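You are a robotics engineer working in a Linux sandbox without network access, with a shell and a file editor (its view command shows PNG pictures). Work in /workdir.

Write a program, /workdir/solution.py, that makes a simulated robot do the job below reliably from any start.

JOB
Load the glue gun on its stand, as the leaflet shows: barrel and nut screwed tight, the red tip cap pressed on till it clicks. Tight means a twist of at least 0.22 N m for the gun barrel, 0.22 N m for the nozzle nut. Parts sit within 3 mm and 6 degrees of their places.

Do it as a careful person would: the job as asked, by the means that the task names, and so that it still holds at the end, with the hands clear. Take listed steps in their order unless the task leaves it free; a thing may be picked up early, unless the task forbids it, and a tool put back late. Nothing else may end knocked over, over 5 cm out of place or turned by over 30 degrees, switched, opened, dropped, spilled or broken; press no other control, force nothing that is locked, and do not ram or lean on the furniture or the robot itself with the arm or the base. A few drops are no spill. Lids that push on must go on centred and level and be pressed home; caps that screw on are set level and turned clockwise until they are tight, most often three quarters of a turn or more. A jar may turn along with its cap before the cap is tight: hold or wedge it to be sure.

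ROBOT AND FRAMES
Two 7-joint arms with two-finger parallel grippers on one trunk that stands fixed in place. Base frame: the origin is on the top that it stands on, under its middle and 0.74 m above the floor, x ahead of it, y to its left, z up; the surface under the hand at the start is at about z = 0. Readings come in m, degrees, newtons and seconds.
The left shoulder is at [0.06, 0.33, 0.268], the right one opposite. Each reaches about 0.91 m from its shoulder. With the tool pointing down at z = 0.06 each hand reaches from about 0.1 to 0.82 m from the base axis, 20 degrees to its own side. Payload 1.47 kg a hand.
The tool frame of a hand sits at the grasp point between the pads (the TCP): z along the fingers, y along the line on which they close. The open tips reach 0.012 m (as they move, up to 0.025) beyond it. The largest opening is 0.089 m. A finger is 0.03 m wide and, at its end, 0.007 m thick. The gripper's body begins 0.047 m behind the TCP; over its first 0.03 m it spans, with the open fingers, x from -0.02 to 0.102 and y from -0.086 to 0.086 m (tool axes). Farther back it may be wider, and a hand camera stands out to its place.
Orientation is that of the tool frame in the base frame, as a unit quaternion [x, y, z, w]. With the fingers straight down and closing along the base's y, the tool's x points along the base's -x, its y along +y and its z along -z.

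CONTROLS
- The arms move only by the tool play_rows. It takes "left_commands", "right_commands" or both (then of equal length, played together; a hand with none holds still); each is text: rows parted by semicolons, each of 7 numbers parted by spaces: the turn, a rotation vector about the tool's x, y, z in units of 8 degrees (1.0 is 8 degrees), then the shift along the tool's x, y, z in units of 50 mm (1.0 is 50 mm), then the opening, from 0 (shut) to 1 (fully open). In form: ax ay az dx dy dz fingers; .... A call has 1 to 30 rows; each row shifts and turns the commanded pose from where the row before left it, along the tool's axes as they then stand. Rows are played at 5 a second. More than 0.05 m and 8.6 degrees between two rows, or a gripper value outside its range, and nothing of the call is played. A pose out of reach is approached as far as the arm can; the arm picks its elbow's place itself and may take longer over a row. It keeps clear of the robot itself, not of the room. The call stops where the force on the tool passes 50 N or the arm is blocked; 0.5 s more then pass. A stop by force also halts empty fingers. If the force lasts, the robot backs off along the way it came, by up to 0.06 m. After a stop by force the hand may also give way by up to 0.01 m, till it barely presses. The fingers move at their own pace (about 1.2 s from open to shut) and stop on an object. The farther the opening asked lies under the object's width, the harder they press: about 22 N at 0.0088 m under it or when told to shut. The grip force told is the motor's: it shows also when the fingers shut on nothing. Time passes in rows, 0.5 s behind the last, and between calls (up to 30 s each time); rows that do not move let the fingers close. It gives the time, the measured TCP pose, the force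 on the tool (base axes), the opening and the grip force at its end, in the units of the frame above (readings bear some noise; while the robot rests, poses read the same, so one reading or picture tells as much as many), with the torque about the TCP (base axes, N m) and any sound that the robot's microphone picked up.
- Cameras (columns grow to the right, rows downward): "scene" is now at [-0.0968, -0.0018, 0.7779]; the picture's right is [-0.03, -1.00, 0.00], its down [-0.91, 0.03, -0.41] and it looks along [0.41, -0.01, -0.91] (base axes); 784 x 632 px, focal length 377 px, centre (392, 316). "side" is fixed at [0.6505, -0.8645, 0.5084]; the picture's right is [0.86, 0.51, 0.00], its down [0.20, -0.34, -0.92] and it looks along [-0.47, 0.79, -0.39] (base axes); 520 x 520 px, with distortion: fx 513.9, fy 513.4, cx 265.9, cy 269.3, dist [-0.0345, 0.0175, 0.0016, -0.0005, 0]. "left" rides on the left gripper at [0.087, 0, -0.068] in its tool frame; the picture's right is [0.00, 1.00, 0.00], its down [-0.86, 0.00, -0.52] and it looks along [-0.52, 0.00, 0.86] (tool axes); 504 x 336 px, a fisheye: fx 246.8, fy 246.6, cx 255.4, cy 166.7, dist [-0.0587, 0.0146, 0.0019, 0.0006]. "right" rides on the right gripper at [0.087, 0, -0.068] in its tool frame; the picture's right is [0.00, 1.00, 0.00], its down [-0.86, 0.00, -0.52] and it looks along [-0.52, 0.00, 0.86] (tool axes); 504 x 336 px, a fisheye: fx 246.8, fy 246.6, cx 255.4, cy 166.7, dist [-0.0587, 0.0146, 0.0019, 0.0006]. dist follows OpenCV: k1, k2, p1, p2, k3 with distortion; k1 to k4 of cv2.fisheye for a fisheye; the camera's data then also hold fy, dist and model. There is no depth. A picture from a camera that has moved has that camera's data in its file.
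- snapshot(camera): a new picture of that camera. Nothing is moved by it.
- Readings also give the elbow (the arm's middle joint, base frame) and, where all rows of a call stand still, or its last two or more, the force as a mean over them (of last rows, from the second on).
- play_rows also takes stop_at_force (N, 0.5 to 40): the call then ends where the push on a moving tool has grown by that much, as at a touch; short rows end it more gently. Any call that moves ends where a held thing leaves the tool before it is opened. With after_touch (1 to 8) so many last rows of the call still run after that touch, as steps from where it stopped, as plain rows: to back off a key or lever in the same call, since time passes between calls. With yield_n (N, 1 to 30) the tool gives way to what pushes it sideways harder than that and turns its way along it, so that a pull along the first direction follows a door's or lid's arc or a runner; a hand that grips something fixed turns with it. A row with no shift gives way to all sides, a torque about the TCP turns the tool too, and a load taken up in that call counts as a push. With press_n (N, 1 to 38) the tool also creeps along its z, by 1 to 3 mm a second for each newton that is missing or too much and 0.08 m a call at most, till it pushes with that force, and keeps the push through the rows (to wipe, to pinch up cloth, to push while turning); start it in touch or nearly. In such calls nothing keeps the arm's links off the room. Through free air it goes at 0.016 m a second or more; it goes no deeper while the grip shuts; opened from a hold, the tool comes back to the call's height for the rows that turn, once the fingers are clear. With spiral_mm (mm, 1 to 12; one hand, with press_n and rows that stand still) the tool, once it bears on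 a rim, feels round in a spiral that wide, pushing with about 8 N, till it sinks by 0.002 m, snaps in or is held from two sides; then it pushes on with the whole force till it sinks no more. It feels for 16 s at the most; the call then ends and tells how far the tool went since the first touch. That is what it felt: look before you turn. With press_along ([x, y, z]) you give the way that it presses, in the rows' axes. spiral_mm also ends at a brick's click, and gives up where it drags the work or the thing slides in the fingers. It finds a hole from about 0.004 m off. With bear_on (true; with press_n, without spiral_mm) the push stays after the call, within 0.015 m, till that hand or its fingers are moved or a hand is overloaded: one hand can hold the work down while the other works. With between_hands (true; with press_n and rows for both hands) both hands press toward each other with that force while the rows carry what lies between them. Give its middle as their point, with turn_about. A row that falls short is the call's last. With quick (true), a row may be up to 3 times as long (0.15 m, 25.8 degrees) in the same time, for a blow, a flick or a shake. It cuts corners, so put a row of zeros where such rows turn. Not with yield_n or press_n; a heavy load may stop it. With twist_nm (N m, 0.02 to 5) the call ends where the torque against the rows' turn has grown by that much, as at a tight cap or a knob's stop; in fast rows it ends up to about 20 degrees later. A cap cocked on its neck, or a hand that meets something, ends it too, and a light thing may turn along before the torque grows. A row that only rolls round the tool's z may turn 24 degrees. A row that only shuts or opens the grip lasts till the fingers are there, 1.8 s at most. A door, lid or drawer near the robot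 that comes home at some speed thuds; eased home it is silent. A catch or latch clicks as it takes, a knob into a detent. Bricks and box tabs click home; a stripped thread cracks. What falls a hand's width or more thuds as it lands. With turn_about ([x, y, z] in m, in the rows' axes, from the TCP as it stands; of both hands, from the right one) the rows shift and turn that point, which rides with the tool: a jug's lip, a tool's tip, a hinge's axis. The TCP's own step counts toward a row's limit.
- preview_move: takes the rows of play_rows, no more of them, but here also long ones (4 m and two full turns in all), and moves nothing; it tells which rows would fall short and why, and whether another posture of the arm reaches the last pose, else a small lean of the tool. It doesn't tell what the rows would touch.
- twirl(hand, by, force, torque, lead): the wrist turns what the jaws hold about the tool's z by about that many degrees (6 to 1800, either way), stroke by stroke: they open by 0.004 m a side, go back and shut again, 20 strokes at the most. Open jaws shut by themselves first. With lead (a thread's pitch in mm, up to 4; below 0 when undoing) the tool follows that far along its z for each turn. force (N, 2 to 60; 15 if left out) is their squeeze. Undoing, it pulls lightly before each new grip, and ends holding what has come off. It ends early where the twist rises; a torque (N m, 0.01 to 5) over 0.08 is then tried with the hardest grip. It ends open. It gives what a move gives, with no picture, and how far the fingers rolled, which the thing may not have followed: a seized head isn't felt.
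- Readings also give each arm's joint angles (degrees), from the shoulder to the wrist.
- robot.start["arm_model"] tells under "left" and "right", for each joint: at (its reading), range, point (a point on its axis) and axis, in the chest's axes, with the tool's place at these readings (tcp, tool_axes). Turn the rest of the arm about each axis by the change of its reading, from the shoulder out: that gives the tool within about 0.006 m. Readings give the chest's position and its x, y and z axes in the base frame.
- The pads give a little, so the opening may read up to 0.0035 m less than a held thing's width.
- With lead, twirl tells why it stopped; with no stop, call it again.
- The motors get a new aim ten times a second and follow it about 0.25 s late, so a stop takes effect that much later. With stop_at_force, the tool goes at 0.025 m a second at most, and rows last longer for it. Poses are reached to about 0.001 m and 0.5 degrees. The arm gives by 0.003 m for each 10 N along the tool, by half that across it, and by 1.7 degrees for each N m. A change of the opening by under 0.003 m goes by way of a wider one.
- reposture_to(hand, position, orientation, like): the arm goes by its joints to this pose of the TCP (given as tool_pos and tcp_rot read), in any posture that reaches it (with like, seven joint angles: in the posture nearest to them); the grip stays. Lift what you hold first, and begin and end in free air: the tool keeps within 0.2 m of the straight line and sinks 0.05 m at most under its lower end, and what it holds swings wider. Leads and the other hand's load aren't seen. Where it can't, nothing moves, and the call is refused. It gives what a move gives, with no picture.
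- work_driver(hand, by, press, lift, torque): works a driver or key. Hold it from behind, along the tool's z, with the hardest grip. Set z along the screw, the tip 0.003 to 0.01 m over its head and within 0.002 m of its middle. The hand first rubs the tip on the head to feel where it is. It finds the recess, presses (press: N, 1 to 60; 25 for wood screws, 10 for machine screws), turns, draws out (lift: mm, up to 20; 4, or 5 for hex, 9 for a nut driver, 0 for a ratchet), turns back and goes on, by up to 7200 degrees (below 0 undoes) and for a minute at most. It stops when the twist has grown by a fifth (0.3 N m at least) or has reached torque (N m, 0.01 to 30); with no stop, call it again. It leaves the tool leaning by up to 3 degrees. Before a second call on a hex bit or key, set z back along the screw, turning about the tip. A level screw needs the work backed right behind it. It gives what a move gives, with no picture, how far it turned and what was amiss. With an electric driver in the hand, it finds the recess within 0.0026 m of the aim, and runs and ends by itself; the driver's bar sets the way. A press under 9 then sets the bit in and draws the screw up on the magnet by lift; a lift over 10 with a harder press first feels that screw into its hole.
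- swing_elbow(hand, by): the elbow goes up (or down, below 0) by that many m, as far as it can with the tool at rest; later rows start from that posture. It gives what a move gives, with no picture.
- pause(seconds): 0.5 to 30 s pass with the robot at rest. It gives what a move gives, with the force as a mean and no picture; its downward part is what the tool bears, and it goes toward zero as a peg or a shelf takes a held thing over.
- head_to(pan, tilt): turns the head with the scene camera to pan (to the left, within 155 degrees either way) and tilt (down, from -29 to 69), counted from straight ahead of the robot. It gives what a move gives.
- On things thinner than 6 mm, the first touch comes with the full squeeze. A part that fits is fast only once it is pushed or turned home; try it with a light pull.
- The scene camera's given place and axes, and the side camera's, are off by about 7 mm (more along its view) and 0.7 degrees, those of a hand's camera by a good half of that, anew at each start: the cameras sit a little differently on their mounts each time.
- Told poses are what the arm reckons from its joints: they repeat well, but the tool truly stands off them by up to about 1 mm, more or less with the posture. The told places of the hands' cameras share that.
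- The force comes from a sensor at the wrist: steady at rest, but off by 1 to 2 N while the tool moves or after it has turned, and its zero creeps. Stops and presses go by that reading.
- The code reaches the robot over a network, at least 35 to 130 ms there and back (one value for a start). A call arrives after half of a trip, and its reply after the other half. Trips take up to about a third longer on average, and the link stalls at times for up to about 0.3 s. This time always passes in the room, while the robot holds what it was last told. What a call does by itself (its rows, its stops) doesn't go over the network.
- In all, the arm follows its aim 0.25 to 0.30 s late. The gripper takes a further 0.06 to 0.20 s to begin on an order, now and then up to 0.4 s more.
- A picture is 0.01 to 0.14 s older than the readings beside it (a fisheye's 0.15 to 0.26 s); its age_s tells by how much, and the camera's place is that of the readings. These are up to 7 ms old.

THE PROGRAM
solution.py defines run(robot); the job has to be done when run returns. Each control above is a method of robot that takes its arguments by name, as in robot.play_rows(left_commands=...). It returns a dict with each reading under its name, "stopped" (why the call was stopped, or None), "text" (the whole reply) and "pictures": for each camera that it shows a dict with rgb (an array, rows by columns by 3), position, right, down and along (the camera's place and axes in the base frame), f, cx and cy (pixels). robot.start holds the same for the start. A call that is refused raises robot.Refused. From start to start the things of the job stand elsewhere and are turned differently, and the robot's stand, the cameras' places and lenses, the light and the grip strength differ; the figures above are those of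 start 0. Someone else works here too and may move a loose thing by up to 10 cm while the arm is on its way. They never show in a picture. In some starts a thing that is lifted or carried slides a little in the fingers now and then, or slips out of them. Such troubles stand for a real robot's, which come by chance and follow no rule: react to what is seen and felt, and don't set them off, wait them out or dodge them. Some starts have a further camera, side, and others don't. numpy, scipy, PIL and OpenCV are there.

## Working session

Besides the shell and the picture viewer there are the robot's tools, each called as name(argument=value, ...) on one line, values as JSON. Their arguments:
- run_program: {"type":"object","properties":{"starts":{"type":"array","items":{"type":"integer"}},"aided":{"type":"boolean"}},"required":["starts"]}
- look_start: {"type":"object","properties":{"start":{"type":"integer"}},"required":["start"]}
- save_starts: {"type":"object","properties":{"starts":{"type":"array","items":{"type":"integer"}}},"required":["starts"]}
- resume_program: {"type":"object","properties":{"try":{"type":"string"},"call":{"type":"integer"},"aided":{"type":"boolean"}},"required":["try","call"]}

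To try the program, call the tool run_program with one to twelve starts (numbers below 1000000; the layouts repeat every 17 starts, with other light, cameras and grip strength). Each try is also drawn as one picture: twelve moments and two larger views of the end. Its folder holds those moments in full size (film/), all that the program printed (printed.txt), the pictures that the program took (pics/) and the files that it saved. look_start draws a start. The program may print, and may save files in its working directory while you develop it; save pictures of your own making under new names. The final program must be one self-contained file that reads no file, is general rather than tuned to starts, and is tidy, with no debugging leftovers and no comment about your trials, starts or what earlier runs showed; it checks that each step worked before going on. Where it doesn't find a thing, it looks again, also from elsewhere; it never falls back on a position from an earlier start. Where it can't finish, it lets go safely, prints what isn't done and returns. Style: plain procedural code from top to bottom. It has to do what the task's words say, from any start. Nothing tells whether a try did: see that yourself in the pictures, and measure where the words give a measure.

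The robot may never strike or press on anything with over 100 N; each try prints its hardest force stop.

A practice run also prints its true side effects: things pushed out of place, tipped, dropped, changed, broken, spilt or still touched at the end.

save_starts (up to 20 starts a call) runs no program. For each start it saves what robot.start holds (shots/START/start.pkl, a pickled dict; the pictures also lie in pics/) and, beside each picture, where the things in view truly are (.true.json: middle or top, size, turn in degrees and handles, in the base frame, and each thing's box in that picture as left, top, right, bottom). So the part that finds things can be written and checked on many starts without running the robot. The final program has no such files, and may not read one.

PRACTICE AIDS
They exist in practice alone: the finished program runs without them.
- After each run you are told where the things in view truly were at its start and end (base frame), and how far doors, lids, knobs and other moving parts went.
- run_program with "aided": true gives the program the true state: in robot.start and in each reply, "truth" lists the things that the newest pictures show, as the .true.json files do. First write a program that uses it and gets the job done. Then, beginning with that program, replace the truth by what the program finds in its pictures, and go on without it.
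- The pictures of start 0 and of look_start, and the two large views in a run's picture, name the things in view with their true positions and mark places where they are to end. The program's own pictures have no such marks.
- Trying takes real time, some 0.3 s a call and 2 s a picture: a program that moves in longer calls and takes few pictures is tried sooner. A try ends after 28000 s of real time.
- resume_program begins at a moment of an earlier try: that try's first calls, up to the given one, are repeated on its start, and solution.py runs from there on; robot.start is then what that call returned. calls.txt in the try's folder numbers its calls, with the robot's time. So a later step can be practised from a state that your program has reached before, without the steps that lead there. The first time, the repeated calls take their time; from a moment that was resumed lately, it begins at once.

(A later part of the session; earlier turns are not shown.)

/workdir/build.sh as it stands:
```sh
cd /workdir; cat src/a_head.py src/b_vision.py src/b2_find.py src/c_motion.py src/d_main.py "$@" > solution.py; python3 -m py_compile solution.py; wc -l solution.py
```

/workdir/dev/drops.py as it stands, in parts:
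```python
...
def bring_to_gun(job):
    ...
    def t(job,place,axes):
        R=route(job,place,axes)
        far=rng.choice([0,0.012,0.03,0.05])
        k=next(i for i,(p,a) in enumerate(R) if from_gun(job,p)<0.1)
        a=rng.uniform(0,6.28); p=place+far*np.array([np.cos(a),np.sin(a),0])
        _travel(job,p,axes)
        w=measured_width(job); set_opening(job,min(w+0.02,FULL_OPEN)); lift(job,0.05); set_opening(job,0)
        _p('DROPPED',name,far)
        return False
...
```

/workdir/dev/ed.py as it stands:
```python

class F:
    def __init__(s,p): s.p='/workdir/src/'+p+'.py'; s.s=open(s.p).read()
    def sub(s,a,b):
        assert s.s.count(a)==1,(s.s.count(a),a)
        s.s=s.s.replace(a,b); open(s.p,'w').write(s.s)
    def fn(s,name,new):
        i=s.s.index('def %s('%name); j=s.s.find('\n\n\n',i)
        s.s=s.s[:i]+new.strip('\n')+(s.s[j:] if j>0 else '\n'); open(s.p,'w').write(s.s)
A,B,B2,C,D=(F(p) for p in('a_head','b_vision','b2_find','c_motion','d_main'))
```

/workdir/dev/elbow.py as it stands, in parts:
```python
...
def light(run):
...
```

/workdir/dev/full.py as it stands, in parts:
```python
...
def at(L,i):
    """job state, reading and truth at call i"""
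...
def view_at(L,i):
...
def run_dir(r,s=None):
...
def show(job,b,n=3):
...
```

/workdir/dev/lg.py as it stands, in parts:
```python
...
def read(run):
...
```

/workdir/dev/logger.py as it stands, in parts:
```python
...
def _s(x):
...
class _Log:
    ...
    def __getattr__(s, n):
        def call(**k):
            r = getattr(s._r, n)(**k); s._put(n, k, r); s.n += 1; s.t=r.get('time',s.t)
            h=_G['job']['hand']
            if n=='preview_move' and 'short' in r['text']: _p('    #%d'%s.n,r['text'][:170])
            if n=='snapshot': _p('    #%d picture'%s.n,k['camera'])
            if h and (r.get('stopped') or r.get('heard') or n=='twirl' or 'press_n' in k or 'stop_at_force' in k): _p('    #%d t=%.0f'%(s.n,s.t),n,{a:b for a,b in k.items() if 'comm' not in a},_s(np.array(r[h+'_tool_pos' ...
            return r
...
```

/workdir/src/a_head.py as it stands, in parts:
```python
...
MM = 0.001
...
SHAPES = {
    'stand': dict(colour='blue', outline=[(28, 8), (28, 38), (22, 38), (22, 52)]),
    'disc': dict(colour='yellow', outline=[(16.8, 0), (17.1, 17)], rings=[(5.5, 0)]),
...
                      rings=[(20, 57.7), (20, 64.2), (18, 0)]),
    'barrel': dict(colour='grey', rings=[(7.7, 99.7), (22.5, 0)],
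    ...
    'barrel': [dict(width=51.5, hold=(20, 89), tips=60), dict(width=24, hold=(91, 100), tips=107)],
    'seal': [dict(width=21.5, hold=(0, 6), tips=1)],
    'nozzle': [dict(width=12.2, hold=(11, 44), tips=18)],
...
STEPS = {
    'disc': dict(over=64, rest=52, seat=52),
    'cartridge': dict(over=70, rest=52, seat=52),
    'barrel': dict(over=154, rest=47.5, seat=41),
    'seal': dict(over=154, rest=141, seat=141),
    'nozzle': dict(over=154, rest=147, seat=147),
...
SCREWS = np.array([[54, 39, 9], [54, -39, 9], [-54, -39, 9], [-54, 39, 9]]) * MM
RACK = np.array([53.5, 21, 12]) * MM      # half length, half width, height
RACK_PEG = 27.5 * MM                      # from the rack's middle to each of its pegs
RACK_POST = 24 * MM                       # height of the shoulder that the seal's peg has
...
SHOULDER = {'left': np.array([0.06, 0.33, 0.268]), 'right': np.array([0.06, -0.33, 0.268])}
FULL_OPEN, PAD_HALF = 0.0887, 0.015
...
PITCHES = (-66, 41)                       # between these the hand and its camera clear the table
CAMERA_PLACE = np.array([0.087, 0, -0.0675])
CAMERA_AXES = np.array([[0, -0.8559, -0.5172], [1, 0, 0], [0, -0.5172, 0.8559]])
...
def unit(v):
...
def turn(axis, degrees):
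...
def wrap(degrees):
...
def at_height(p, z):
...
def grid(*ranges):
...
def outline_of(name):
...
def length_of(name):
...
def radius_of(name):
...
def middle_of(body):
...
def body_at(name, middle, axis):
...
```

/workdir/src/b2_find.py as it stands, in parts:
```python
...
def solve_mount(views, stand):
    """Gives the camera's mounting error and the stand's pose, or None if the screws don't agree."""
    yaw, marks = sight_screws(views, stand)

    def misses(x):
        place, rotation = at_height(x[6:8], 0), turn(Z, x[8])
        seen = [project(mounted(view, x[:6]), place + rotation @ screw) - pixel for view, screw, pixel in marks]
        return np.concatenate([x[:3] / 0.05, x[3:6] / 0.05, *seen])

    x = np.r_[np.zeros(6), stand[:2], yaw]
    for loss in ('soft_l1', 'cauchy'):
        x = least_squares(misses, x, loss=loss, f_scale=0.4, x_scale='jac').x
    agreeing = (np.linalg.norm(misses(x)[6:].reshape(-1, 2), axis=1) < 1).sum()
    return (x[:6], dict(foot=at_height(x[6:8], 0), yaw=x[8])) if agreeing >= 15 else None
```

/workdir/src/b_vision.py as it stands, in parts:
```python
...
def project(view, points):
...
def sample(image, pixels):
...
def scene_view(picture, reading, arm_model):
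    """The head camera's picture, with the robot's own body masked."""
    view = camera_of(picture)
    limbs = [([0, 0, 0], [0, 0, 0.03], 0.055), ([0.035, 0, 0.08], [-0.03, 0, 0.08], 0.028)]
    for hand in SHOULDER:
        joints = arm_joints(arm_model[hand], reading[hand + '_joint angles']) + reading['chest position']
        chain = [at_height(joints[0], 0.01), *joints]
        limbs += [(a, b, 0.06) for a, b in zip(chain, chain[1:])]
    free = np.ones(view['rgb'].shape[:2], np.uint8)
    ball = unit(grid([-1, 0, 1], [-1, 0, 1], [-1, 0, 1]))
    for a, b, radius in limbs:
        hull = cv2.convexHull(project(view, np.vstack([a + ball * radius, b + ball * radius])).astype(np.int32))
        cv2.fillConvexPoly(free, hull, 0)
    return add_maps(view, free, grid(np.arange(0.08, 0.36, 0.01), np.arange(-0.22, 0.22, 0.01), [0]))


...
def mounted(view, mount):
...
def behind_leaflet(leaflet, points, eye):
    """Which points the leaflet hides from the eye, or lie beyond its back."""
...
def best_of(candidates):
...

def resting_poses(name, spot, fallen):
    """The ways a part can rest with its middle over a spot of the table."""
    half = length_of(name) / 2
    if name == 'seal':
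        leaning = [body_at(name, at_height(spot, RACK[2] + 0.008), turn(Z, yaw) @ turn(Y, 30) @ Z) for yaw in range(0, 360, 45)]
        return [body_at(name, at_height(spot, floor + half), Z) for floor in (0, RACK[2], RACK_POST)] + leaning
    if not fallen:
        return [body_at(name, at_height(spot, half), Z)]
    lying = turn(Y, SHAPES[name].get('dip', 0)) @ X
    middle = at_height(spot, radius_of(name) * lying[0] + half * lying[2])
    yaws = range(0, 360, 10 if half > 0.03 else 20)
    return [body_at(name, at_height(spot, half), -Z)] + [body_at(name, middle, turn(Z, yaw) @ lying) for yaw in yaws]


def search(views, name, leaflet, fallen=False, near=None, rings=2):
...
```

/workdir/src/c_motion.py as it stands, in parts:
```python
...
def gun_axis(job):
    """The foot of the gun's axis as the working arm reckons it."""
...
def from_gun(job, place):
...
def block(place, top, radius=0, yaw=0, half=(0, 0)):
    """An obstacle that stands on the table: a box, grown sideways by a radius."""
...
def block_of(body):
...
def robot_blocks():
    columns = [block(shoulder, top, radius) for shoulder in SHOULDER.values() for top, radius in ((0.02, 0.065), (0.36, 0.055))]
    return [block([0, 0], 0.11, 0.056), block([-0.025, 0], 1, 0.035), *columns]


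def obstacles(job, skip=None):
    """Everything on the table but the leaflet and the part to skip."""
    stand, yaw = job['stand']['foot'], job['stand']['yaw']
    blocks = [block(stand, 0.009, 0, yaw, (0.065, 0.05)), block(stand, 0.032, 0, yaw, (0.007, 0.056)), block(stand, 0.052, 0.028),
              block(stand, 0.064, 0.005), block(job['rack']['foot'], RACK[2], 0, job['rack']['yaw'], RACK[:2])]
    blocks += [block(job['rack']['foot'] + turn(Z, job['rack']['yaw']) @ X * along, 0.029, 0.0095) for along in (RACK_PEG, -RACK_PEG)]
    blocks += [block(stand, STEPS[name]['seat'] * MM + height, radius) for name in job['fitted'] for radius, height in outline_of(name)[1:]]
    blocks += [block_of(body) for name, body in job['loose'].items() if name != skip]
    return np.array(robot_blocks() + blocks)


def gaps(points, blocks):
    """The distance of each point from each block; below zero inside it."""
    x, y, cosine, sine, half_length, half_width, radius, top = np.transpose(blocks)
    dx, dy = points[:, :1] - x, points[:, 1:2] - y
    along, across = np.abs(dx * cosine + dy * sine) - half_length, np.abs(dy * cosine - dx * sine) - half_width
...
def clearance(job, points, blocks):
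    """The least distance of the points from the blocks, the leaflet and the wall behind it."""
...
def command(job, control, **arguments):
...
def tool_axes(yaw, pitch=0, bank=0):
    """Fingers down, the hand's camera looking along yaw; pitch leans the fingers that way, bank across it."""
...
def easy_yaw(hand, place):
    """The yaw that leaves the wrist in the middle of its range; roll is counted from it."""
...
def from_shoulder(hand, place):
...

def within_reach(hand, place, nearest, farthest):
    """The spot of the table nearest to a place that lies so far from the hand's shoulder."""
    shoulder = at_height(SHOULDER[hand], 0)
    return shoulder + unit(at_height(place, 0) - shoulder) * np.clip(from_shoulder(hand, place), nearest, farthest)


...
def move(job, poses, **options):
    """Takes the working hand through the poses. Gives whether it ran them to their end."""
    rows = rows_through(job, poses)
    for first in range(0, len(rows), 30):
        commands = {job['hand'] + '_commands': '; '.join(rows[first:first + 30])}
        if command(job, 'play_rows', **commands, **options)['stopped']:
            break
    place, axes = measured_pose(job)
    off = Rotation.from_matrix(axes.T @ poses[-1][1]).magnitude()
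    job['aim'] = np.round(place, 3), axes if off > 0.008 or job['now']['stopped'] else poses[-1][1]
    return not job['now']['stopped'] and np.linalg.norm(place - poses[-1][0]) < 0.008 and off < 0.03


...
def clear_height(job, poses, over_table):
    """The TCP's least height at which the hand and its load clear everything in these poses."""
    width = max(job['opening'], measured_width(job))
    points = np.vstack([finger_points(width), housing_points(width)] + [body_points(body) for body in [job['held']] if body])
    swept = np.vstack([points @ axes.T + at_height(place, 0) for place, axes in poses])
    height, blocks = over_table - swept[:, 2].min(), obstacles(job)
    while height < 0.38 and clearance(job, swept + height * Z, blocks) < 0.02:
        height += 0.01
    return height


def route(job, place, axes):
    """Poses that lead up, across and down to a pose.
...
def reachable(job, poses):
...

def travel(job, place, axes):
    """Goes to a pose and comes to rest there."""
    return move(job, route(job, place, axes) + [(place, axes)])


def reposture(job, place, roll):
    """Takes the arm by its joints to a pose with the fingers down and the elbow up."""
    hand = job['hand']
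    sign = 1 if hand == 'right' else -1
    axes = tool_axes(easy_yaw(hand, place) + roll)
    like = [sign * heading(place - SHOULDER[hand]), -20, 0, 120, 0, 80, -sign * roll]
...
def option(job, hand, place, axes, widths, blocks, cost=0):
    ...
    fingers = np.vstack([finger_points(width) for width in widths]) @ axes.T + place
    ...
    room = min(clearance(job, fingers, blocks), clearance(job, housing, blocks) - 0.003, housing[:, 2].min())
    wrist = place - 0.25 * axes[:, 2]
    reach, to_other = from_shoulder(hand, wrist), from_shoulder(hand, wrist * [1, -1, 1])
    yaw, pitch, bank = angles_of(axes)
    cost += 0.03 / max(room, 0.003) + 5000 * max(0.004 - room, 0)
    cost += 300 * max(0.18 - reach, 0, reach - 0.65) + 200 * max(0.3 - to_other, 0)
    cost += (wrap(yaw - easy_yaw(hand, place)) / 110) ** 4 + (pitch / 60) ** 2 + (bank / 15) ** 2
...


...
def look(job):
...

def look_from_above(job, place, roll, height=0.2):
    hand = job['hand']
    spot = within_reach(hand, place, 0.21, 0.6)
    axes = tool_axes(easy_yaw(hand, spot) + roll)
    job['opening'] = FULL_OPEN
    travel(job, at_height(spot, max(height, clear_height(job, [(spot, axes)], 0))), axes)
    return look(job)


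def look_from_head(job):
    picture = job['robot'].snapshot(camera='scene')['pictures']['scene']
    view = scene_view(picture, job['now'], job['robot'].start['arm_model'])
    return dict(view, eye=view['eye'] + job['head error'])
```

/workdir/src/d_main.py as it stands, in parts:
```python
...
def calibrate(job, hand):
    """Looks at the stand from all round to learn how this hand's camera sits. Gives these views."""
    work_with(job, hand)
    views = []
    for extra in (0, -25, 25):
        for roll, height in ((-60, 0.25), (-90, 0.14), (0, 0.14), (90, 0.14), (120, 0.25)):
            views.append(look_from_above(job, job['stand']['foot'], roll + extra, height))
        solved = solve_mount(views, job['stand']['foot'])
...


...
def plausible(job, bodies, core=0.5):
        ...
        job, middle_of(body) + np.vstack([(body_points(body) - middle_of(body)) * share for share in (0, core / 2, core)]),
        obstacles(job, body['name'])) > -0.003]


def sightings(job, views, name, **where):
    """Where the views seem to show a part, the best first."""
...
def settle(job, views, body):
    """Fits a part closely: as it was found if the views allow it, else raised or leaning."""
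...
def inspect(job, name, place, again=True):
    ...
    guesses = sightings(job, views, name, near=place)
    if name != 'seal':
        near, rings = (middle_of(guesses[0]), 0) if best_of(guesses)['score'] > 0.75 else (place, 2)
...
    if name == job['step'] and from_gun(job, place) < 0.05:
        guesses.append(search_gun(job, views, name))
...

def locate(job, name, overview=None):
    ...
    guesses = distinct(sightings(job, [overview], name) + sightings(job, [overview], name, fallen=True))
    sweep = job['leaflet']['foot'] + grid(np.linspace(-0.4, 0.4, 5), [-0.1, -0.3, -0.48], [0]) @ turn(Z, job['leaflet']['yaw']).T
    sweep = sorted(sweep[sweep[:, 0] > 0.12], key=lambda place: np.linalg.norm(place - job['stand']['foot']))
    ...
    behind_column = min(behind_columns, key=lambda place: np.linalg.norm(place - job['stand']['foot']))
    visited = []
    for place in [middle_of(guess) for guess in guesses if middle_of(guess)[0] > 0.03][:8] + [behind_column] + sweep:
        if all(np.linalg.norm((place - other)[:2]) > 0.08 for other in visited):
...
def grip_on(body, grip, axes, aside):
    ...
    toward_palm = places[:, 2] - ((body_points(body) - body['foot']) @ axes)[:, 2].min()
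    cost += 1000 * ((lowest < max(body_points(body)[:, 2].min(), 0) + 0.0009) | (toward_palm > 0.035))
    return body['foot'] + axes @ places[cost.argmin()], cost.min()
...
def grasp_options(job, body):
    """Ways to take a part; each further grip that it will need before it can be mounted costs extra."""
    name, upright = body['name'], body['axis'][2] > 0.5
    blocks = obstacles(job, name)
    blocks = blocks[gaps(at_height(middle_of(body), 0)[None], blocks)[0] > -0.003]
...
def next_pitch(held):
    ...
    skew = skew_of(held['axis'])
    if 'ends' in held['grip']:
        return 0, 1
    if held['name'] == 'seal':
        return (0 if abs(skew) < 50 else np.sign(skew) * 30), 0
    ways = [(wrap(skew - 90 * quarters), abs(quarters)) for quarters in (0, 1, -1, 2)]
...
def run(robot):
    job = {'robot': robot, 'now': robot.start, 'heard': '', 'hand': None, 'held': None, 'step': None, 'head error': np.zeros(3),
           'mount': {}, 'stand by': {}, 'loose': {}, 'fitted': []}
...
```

```bash
cd /workdir && cat > /tmp/a.py <<'EOF'
exec(open('/workdir/dev/elbow.py').read())
L=light(run_dir(12,31))
for i in(40,44): print(L[i][2]['stopped'],'|',[l for l in L[i][2]['text'].split('\n') if not l.startswith(('left_','right_','chest','head','time','truth'))])
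for d in sorted(glob.glob('runs/01[0-2]_*')):
    L=light(d); m=-1e9; sw=0; n=0
    lf=L[-1][2]['job']['leaflet']
    for nn,k,r in L[1:]:
        if 'left_elbow' in r:
            n+='short' in r['text'] or 'reach' in r['text']
            for h in SHOULDER:
                e=np.array(r[h+'_elbow']); m=max(m,(e-lf['foot'])@turn(Z,lf['yaw'])[:,1])
                w=np.array(r[h+'_tool_pos'])-0.247*Rotation.from_quat(r[h+'_tcp_rot']).as_matrix()[:,2]
                sw=max(sw,abs(unit(np.cross(Z,w-SHOULDER[h]))@(e-SHOULDER[h])))
    print(d,'%.0f %.0f'%(m*1000,sw*1000),n)
EOF
OMP_NUM_THREADS=1 python3 /tmp/a.py | cut -c1-600
```

```text
None | ['right hand out of reach, approached as far as the arm can: row 6 (row 6: the arm would meet the other arm; short by 0.031 m and 1.0 degrees)', "right joints allow a turn about the tool's z of: [0.0, -100.0]"]
None | ['right hand out of reach, approached as far as the arm can: row 1 (row 1: the arm would meet the other arm; short by 0.038 m and 0.0 degrees)', "right joints allow a turn about the tool's z of: [0.0, -100.0]"]
runs/010_start3 -66 138 0
runs/011_start0 -61 288 0
runs/011_start12 -33 111 0
runs/011_start14 29 290 2
runs/011_start2 0 203 1
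runs/012_start17 -47 186 0
runs/012_start18 38 293 1
runs/012_start19 -35 210 0
runs/012_start25 52 240 0
runs/012_start28 -64 163 0
runs/012_start31 120 220 3
```

```bash
cd /workdir && python3 - <<'EOF'
exec(open('dev/ed.py').read())
A.sub("RACK = np","INLET = np.array([0, 42, 23]) * MM        # the middle of the stand's brass air inlet\nRACK = np")
A.sub("CAMERA_PLACE =","SPANS = (0.165, 0.6)                      # shoulder to wrist; any nearer and the elbow swings out\nCAMERA_PLACE =")
B.sub("limbs = [([0, 0, 0], [0, 0, 0.03], 0.055)","limbs = [([0, 0, 0], [0, 0, 0.03], 0.05)")
B.fn('resting_poses','''
def resting_poses(name, spot, fallen):
    """The ways a part can rest with its middle over a spot of the table."""
    half = length_of(name) / 2
    if fallen:
        lying = turn(Y, SHAPES[name].get('dip', 0)) @ X
        middle = at_height(spot, radius_of(name) * lying[0] + half * lying[2])
        poses = [body_at(name, middle, turn(Z, yaw) @ lying) for yaw in range(0, 360, 10 if half > 0.03 else 20)]
        return poses if name == 'seal' else poses + [body_at(name, at_height(spot, half), -Z)]
    if name == 'seal':
        leaning = [body_at(name, at_height(spot, RACK[2] + 0.008), turn(Z, yaw) @ turn(Y, 30) @ Z) for yaw in range(0, 360, 45)]
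        return [body_at(name, at_height(spot, floor + half), Z) for floor in (0, RACK[2], RACK_POST)] + leaning
    return [body_at(name, at_height(spot, half), Z)]
''')
B2.sub("""    return (x[:6], dict(foot=at_height(x[6:8], 0), yaw=x[8])) if agreeing >= 15 else None""",
"""    foot = at_height(x[6:8], 0)

    def brass(yaw):
        inlet = foot + (INLET + grid([-0.002, 0.002], [-0.008, 0, 0.008], [0])) @ turn(Z, yaw).T
        return sum(sample(view['colours']['yellow'], project(mounted(view, x[:6]), inlet)[None]).sum() for view in views)

    return (x[:6], dict(foot=foot, yaw=max(x[8], x[8] + 180, key=brass))) if agreeing >= 15 else None""")
C.sub("for top, radius in ((0.02, 0.065), (0.36, 0.055))]","for top, radius in ((0.02, 0.063), (0.36, 0.055))]")
C.sub("block([0, 0], 0.11, 0.056)","block([0, 0], 0.11, 0.05)")
C.fn('obstacles','''
def obstacles(job, skip=None):
    """Everything on the table but the leaflet and the part to skip. A part that is lost may be on the gun."""
    stand, yaw, rack = job['stand']['foot'], job['stand']['yaw'], job['rack']
    blocks = [block(stand, 0.008, 0, yaw, (0.065, 0.05)), block(stand + turn(Z, yaw) @ INLET, 0.031, 0, yaw, (0.007, 0.014)),
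              block(stand, 0.04, 0.028), block(stand, 0.052, 0.022), block(stand, 0.064, 0.005),
              block(rack['foot'], RACK[2], 0, rack['yaw'], RACK[:2])]
    blocks += [block(rack['foot'] + turn(Z, rack['yaw']) @ X * along, 0.029, 0.0095) for along in (RACK_PEG, -RACK_PEG)]
    lost = [name for name in [job['step']] if name not in (None, skip, *job['loose']) and not job['held']]
    for name in job['fitted'] + lost:
        foot = STEPS[name]['seat' if name in job['fitted'] else 'over'] * MM
        blocks += [block(stand, foot + height, radius) for radius, height in outline_of(name)[1:]]
    blocks += [block_of(body) for name, body in job['loose'].items() if name != skip]
    return np.array(robot_blocks() + blocks)
''')
C.sub("def within_reach(",'''def to_wrist(hand, place, axes):
    """From the shoulder to the wrist joint, which lies behind the tool and is set off toward the shoulder."""
    behind = place - 0.247 * axes[:, 2] - SHOULDER[hand]
    return behind - 0.076 * unit(behind * (X + Y))


def within_reach(''')
C.sub("""        if command(job, 'play_rows', **commands, **options)['stopped']:
            break
""","""        reply = command(job, 'play_rows', **commands, **options)
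        if reply['stopped'] or 'out of reach' in reply['text']:
            break
    job['bumps'] += any(word in str(reply['stopped']) for word in ('blocked', 'limit'))
""")
C.sub("""    job['aim'] = np.round(place, 3), axes if off > 0.008 or job['now']['stopped'] else poses[-1][1]
    return not job['now']['stopped'] and""","""    job['aim'] = np.round(place, 3), axes if off > 0.008 or reply['stopped'] else poses[-1][1]
    return not reply['stopped'] and""")
C.sub("""    while height < 0.38 and clearance(job, swept + height * Z, blocks) < 0.02:
""","""    wrists = np.array([to_wrist(job['hand'], at_height(place, 0), axes) for place, axes in poses])
    while height < 0.38 and (clearance(job, swept + height * Z, blocks) < 0.02
                             or np.linalg.norm(wrists + height * Z, axis=1).min() < SPANS[0] - 0.01):
""")
C.fn('travel','''
def travel(job, place, axes):
    """Goes to a pose and comes to rest there, with the elbow kept up and away from the wall."""
    hand = job['hand']
    if job['bumps'] > 2:
        raise RuntimeError('the arm keeps meeting something')
    if abs(unit(np.cross(Z, to_wrist(hand, *job['aim']))) @ (job['now'][hand + '_elbow'] - SHOULDER[hand])) > 0.15:
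        command(job, 'swing_elbow', hand=hand, by=0.1)
    return move(job, route(job, place, axes) + [(place, axes)])
''')
C.sub("""    wrist = place - 0.25 * axes[:, 2]
    reach, to_other = from_shoulder(hand, wrist), from_shoulder(hand, wrist * [1, -1, 1])
""","""    span = np.linalg.norm(to_wrist(hand, place, axes))
    to_other = min(from_shoulder(hand, point * [1, -1, 1]) for point in (place, place - 0.25 * axes[:, 2]))
""")
C.sub("300 * max(0.18 - reach, 0, reach - 0.65)","800 * max(SPANS[0] - span, 0, span - SPANS[1])")
C.fn('look_from_above','''
def look_from_above(job, place, roll, height=0.2):
    """Takes a picture from over a place, or from as near to that as the arm gets."""
    hand = job['hand']
    job['opening'] = FULL_OPEN
    for inward, share in itertools.product((0, 0.05, 0.1, 0.15), (1, 0.5)):
        spot = within_reach(hand, place + inward * unit((gun_axis(job) - place) * (X + Y)), 0.22, 0.6)
        axes = tool_axes(easy_yaw(hand, spot) + roll * share)
        spot = at_height(spot, max(height, clear_height(job, [(spot, axes)], 0)))
        if spot[2] < 0.38 and reachable(job, route(job, spot, axes)):
            travel(job, spot, axes)
            break
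    return look(job)
''')
D.sub("""    if name != 'seal':
        near, rings = (middle_of(guesses[0]), 0) if best_of(guesses)['score'] > 0.75 else (place, 2)
        guesses += sightings(job, views, name, fallen=True, near=near, rings=rings)
""","""    near, rings = (middle_of(guesses[0]), 0) if best_of(guesses)['score'] > 0.75 else (place, 2)
    guesses += sightings(job, views, name, fallen=True, near=near, rings=rings)
""")
D.sub("< 0.25:\n        work_with","< 0.3:\n        work_with")
i=D.s.index("    sweep = job['leaflet']['foot']"); j=D.s.index("    visited = []")
D.sub(D.s[i:j],"""    blind_spots = [np.array([0.12, 0, 0])] + [at_height(shoulder, 0) + 0.15 * X for shoulder in SHOULDER.values()]
    sweep = grid([0.25, 0.42, 0.59], np.arange(-3, 4) * 0.18, [0])
    sweep = sorted(sweep[~behind_leaflet(job['leaflet'], sweep, overview['eye'])], key=lambda place: from_gun(job, place))
""")
D.sub("[:8] + [behind_column] + sweep:","[:8] + blind_spots + sweep:")
D.sub("| (toward_palm > 0.035))","| (toward_palm > 0.035) | (lacking > 0.6))")
D.sub("    name, upright = body['name'], body['axis'][2] > 0.5\n","    name, upright = body['name'], body['axis'][2] > 0.5\n")
D.sub("""        return (0 if abs(skew) < 50 else np.sign(skew) * 30), 0""","""        return (0 if abs(held['axis'][2]) > 0.65 else np.sign(wrap(2 * skew)) * 30), 0""")
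D.sub("    if 'ends' in held['grip']:\n        return 0, 1","    if 'ends' in held['grip']:\n        return 0, 1")
A.sub("'seal': [dict(width=21.5, hold=(0, 6), tips=1)],","'seal': [dict(width=21.5, hold=(0, 6), tips=1), dict(width=6, hold=(0, 6), tips=3, ends=True)],")
D.sub("'heard': '', 'hand'","'heard': '', 'bumps': 0, 'hand'")
EOF
sed -i 's/far=rng.choice(\[0,0.012,0.03,0.05\])/far=rng.choice([0,0,0.012,0.03,0.05,0.06])/' dev/drops.py
sed -i "s/if h and (r.get('stopped')/if h and (n=='swing_elbow' or 'out of reach' in r['text'] or r.get('stopped')/; s/r.get('fingers rolled',''))/r.get('fingers rolled',''),'OUT OF REACH'*('out of reach' in r['text']))/" dev/logger.py
sh build.sh dev/logger.py dev/drops.py
cat > /tmp/a.py <<'EOF'
exec(open('/workdir/dev/full.py').read())
L=read(run_dir(12,19)); job,T=at(L,108); V=[view_at(L,i) for i in(106,108)]
cal=[view_at(L,i) for i in range(1,29) if L[i][1].get('camera')=='right']; job['stand']=solve_mount(cal,job['stand']['foot'])[1]; print(job['stand'])
G=sightings(job,V,'cartridge',fallen=True,near=np.array([.222,-.183,0]),rings=0)
b=settle(job,V,G[0]); show(job,b)
job,T=at(L,30); show(job,job['loose']['cartridge'])
L=read(run_dir(12,25)); job,T=at(L,247); V=[view_at(L,i) for i in(245,247)]
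G=sightings(job,V,'seal',fallen=True,near=np.array([.2,.32,0])); b=settle(job,V,G[0]); show(job,b)
L=read(run_dir(12,17)); job,T=at(L,84); show(job,dict(name='disc',foot=np.array([.067,-.009,0]),axis=Z)); show(job,job['loose']['barrel'])
i=[i for i in range(30,len(L)) if L[i][1].get('camera')=='scene'][0]; print(_s(sightings(job,[view_at(L,i)],'disc')))
L=read(run_dir(12,18)); job,T=at(L,270); show(job,job['loose']['nozzle'])
L=read(run_dir(12,31)); job,T=at(L,39); show(job,job['loose']['disc']); show(job,job['loose']['cartridge'])
EOF
OMP_NUM_THREADS=1 python3 /tmp/a.py
```

```text
1384 solution.py
{'foot': array([ 0.28, -0.12,  0.  ]), 'yaw': np.float64(315.28983784944944)}
{cartridge [255.0 -142.7 31.0] axis:[-654.5 -739.7 -156.4] score:0.8634} 2268 2.3s
   <right [227.0 -175.0 46.0] roll 6 pitch 5 bank -0 cost 35.0 room 16 w39.5 p7> {[43.9 -0.4 11.3]} 14 1
   <right [228.0 -173.0 46.0] roll 5 pitch 10 bank -0 cost 35.1 room 16 w39.5 p7> {[42.6 0.2 7.8]} 19 1
   <right [224.0 -172.0 45.0] roll 3 pitch 5 bank 10 cost 35.3 room 17 w39.5 p7> {[43.7 0.2 10.5]} 14 1
{cartridge [144.4 -213.0 0.0] score:0.915} 3024 3.2s
   <right [146.0 -203.0 68.0] roll 24 pitch 25 bank 0 cost 8.9 room 51 w39.5 p7> {[19.6 0.2 65.9]} 25 0
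   <right [144.0 -203.0 68.0] roll 33 pitch 25 bank 0 cost 8.9 room 51 w39.5 p7> {[19.7 0.4 65.8]} 25 0
   <right [148.0 -203.0 68.0] roll 15 pitch 25 bank 0 cost 9.0 room 43 w39.5 p7> {[19.1 0.0 66.1]} 25 0
{seal [136.9 324.6 11.2] axis:[-382.7 -923.9 0.0] score:0.7874} 1344 1.4s
   <left [148.0 317.0 28.0] roll 166 pitch -55 bank 0 cost 75.2 room -0 w6 p7> {[-6.2 2.8 20.4]} 0 1
   <left [148.0 317.0 28.0] roll 166 pitch -55 bank 0 cost 78.1 room -0 w6 p3.5> {[-6.2 2.8 20.4]} 0 1
   <left [147.0 317.0 28.0] roll 166 pitch -50 bank -0 cost 79.7 room -1 w6 p7> {[-5.0 3.2 20.2]} 0 1
{disc [67.0 -9.0 0.0]} 3024 3.5s
   <right [71.0 -10.0 29.0] roll 82 pitch -38 bank 0 cost 54.0 room -3 w34 p7> {[-14.6 0.3 25.4]} -38 0
   <left [71.0 -10.0 29.0] roll -102 pitch -38 bank 0 cost 54.5 room -3 w34 p7> {[-14.6 0.3 25.4]} -38 0
   <right [71.0 -10.0 29.0] roll 82 pitch -38 bank 0 cost 55.4 room -3 w34 p7> {[-14.6 0.3 25.4]} -38 0
{barrel [126.4 -158.5 0.0] score:0.8837} 3024 3.4s
   <right [129.0 -154.0 82.0] roll -9 pitch 12 bank 0 cost 8.6 room 61 w51.5 p7> {[12.0 0.0 81.3]} 12 0
   <right [128.0 -154.0 82.0] roll 1 pitch 12 bank 0 cost 8.6 room 59 w51.5 p7> {[12.4 0.1 81.2]} 12 0
   <right [127.0 -154.0 82.0] roll 11 pitch 12 bank 0 cost 8.6 room 55 w51.5 p7> {[12.7 0.2 81.1]} 12 0
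()
{nozzle [243.5 -172.6 10.9] axis:[-562.2 -818.0 -121.9] score:1.16} 1176 1.3s
   <right [232.0 -196.0 30.0] roll -161 pitch -5 bank 10 cost 44.0 room 5 w12.2 p7> {[-27.5 -0.1 17.0]} -12 1
   <right [231.0 -197.0 29.0] roll -161 pitch 0 bank 10 cost 46.0 room 12 w12.2 p7> {[-27.3 -0.2 18.3]} -7 1
   <right [232.0 -196.0 30.0] roll -161 pitch -5 bank 10 cost 47.0 room 5 w12.2 p3.5> {[-27.5 -0.1 17.0]} -12 1
{disc [156.9 197.4 0.0] score:0.8531} 3024 3.1s
   <left [155.0 199.0 30.0] roll 14 pitch 25 bank 0 cost 9.4 room 37 w34 p7> {[15.0 -0.0 26.1]} 25 0
   <left [155.0 198.0 30.0] roll 24 pitch 25 bank 0 cost 9.4 room 37 w34 p7> {[14.5 -0.4 26.4]} 25 0
   <left [157.0 199.0 30.0] roll -47 pitch 25 bank 0 cost 9.6 room 33 w34 p7> {[14.1 -0.2 26.5]} 25 0
{cartridge [188.0 -229.2 0.0] score:0.9807} 3024 3.3s
   <right [198.0 -227.0 68.0] roll -27 pitch 25 bank 0 cost 9.0 room 44 w39.5 p7> {[19.4 0.4 66.0]} 25 0
   <right [198.0 -229.0 68.0] roll -36 pitch 25 bank 0 cost 9.1 room 42 w39.5 p7> {[19.6 0.2 65.9]} 25 0
   <right [198.0 -231.0 68.0] roll -46 pitch 25 bank 0 cost 9.1 room 42 w39.5 p7> {[19.5 -0.0 65.9]} 25 0
```

```bash
cd /workdir && ls && wc -l src/* && cat build.sh && cat src/a_head.py
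```

```text
__pycache__
an0.py
an1.py
build.sh
dev
pics
runs
shots
solution.py
src
src_old1
src_old2
start0
  134 src/a_head.py
   55 src/b2_find.py
  380 src/b_vision.py
  315 src/c_motion.py
  428 src/d_main.py
 1312 total
cd /workdir; cat src/a_head.py src/b_vision.py src/b2_find.py src/c_motion.py src/d_main.py "$@" > solution.py; python3 -m py_compile solution.py; wc -l solution.py
"""Loads the glue gun on its stand: disc, cartridge, barrel, seal, nozzle, nut, tip cap.

Every part is a body of revolution. It is found by matching its outline and colour in the
pictures, taken from above, looked at in the fingers, lowered onto the gun's axis by touch and
looked at again in its place. Lengths are in metres and angles in degrees, unless marked mm.
"""
import itertools

import cv2
import numpy as np
from scipy.optimize import least_squares
from scipy.spatial.transform import Rotation

X, Y, Z = np.eye(3)
MM = 0.001

# In mm. outline: (radius, height) from the foot up. rings: further circles that show as edges.
SHAPES = {
    'stand': dict(colour='blue', outline=[(28, 8), (28, 38), (22, 38), (22, 52)]),
    'disc': dict(colour='yellow', outline=[(16.8, 0), (17.1, 17)], rings=[(5.5, 0)]),
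    'cartridge': dict(colour='cream', outline=[(20.1, 0), (19.9, 74), (6.4, 74), (6.2, 102)],
                      rings=[(20, 57.7), (20, 64.2), (18, 0)]),
    'barrel': dict(colour='grey', rings=[(7.7, 99.7), (22.5, 0)],
                   outline=[(27.2, 0), (27.2, 19.5), (26, 19.5), (26, 89.7), (12, 89.7), (12, 99.7)]),
    'seal': dict(colour='green', outline=[(11.2, 0), (11.2, 6)], bore=6.5),
    'nozzle': dict(colour='pale', rings=[(7, 0)], dip=7,
                   outline=[(11, 0), (11, 9.5), (6.3, 9.5), (6.3, 44.5), (3.1, 54.5), (3, 66.5)]),
    'nut': dict(colour='black', outline=[(16.6, 0), (16.3, 28.3)], rings=[(6.2, 28.3), (12.5, 0)]),
    'cap': dict(colour='red', outline=[(6.6, 0), (6.6, 19)], rings=[(3.3, 0)]),
}
# In mm. width: between the pads. hold: the stretch of the part's axis that they may cover. tips: where
# on it the finger tips go. The first grip is for mounting; the others get a fallen part out of a corner.
GRIPS = {
    'disc': [dict(width=34, hold=(0, 17), tips=3), dict(width=17.5, hold=(0, 17), tips=8.5, ends=True)],
    'cartridge': [dict(width=39.5, hold=(0, 73), tips=46), dict(width=12.5, hold=(75, 102), tips=92)],
    'barrel': [dict(width=51.5, hold=(20, 89), tips=60), dict(width=24, hold=(91, 100), tips=107)],
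    'seal': [dict(width=21.5, hold=(0, 6), tips=1), dict(width=6, hold=(0, 6), tips=3, ends=True)],
    'nozzle': [dict(width=12.2, hold=(11, 44), tips=18)],
    'nut': [dict(width=34, hold=(0, 28), tips=6), dict(width=29, hold=(0, 28), tips=14, ends=True)],
    'cap': [dict(width=13.6, hold=(0, 19), tips=3), dict(width=19.5, hold=(0, 19), tips=9.5, ends=True)],
}
# In mm, in the leaflet's order. over: top of what the part goes over. rest: where its foot stops when
# it is lowered. seat: where its foot ends.
STEPS = {
    'disc': dict(over=64, rest=52, seat=52),
    'cartridge': dict(over=70, rest=52, seat=52),
    'barrel': dict(over=154, rest=47.5, seat=41),
    'seal': dict(over=154, rest=141, seat=141),
    'nozzle': dict(over=154, rest=147, seat=147),
    'nut': dict(over=215, rest=140.5, seat=132),
    'cap': dict(over=215, rest=203, seat=203),
}
SCREWED = ('barrel', 'nut')
TIGHT = 0.3                               # N m
THREAD_LEAD = 2                           # mm
SURE = 0.55                               # the score from which a part counts as seen
SCREWS = np.array([[54, 39, 9], [54, -39, 9], [-54, -39, 9], [-54, 39, 9]]) * MM
INLET = np.array([0, 42, 23]) * MM        # the middle of the stand's brass air inlet
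RACK = np.array([53.5, 21, 12]) * MM      # half length, half width, height
RACK_PEG = 27.5 * MM                      # from the rack's middle to each of its pegs
RACK_POST = 24 * MM                       # height of the shoulder that the seal's peg has
BOARD_HALF, BOARD_LENGTH, BOARD_LEAN = 0.21, 0.297, 28
WALL_BEHIND = 0.2                         # from the leaflet's lower edge
TILE = 0.06
SHOULDER = {'left': np.array([0.06, 0.33, 0.268]), 'right': np.array([0.06, -0.33, 0.268])}
FULL_OPEN, PAD_HALF = 0.0887, 0.015
PLAY = 0.007                              # between an open finger and its part
PITCHES = (-66, 41)                       # between these the hand and its camera clear the table
SPANS = (0.165, 0.6)                      # shoulder to wrist; any nearer and the elbow swings out
CAMERA_PLACE = np.array([0.087, 0, -0.0675])
CAMERA_AXES = np.array([[0, -0.8559, -0.5172], [1, 0, 0], [0, -0.5172, 0.8559]])


# ---------------------------------------------------------------- geometry

def unit(v):
    return v / (np.linalg.norm(v, axis=-1, keepdims=True) + 1e-12)


def turn(axis, degrees):
    return Rotation.from_rotvec(np.asarray(axis) * np.radians(degrees)).as_matrix()


def heading(v):
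    return np.degrees(np.arctan2(v[1], v[0]))


def wrap(degrees):
    return (degrees + 180) % 360 - 180


def at_height(p, z):
    return np.array([p[0], p[1], z])


def grid(*ranges):
    return np.stack(np.meshgrid(*ranges, indexing='ij'), -1).reshape(-1, len(ranges))


def outline_of(name):
    return np.array(SHAPES[name]['outline']) * MM


def length_of(name):
    return outline_of(name)[-1, 1]


def radius_of(name):
    return outline_of(name)[:, 0].max()


def middle_of(body):
    return body['foot'] + body['axis'] * length_of(body['name']) / 2


def body_at(name, middle, axis):
    return dict(name=name, foot=middle - axis * length_of(name) / 2, axis=axis)


def body_points(body):
    ring = unit(grid([-1, 0, 1], [-1, 0, 1], [-1, 0, 1]))
    ring = unit(ring - np.outer(ring @ body['axis'], body['axis']))
    return np.vstack([body['foot'] + height * body['axis'] + radius * ring for radius, height in outline_of(body['name'])])


def tip_reach(width):
    """How far the finger tips stand beyond the TCP; the fingers swing on 55 mm links."""
    return np.sqrt(0.055 ** 2 - (width / 2 - 0.0089) ** 2) - 0.030


def board_points(yaw, flat):
    """Points (across, up) of the leaflet, from the middle of its lower edge."""
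    return np.asarray(flat) @ (turn(Z, yaw) @ turn(X, 90 - BOARD_LEAN))[:, :2].T
```

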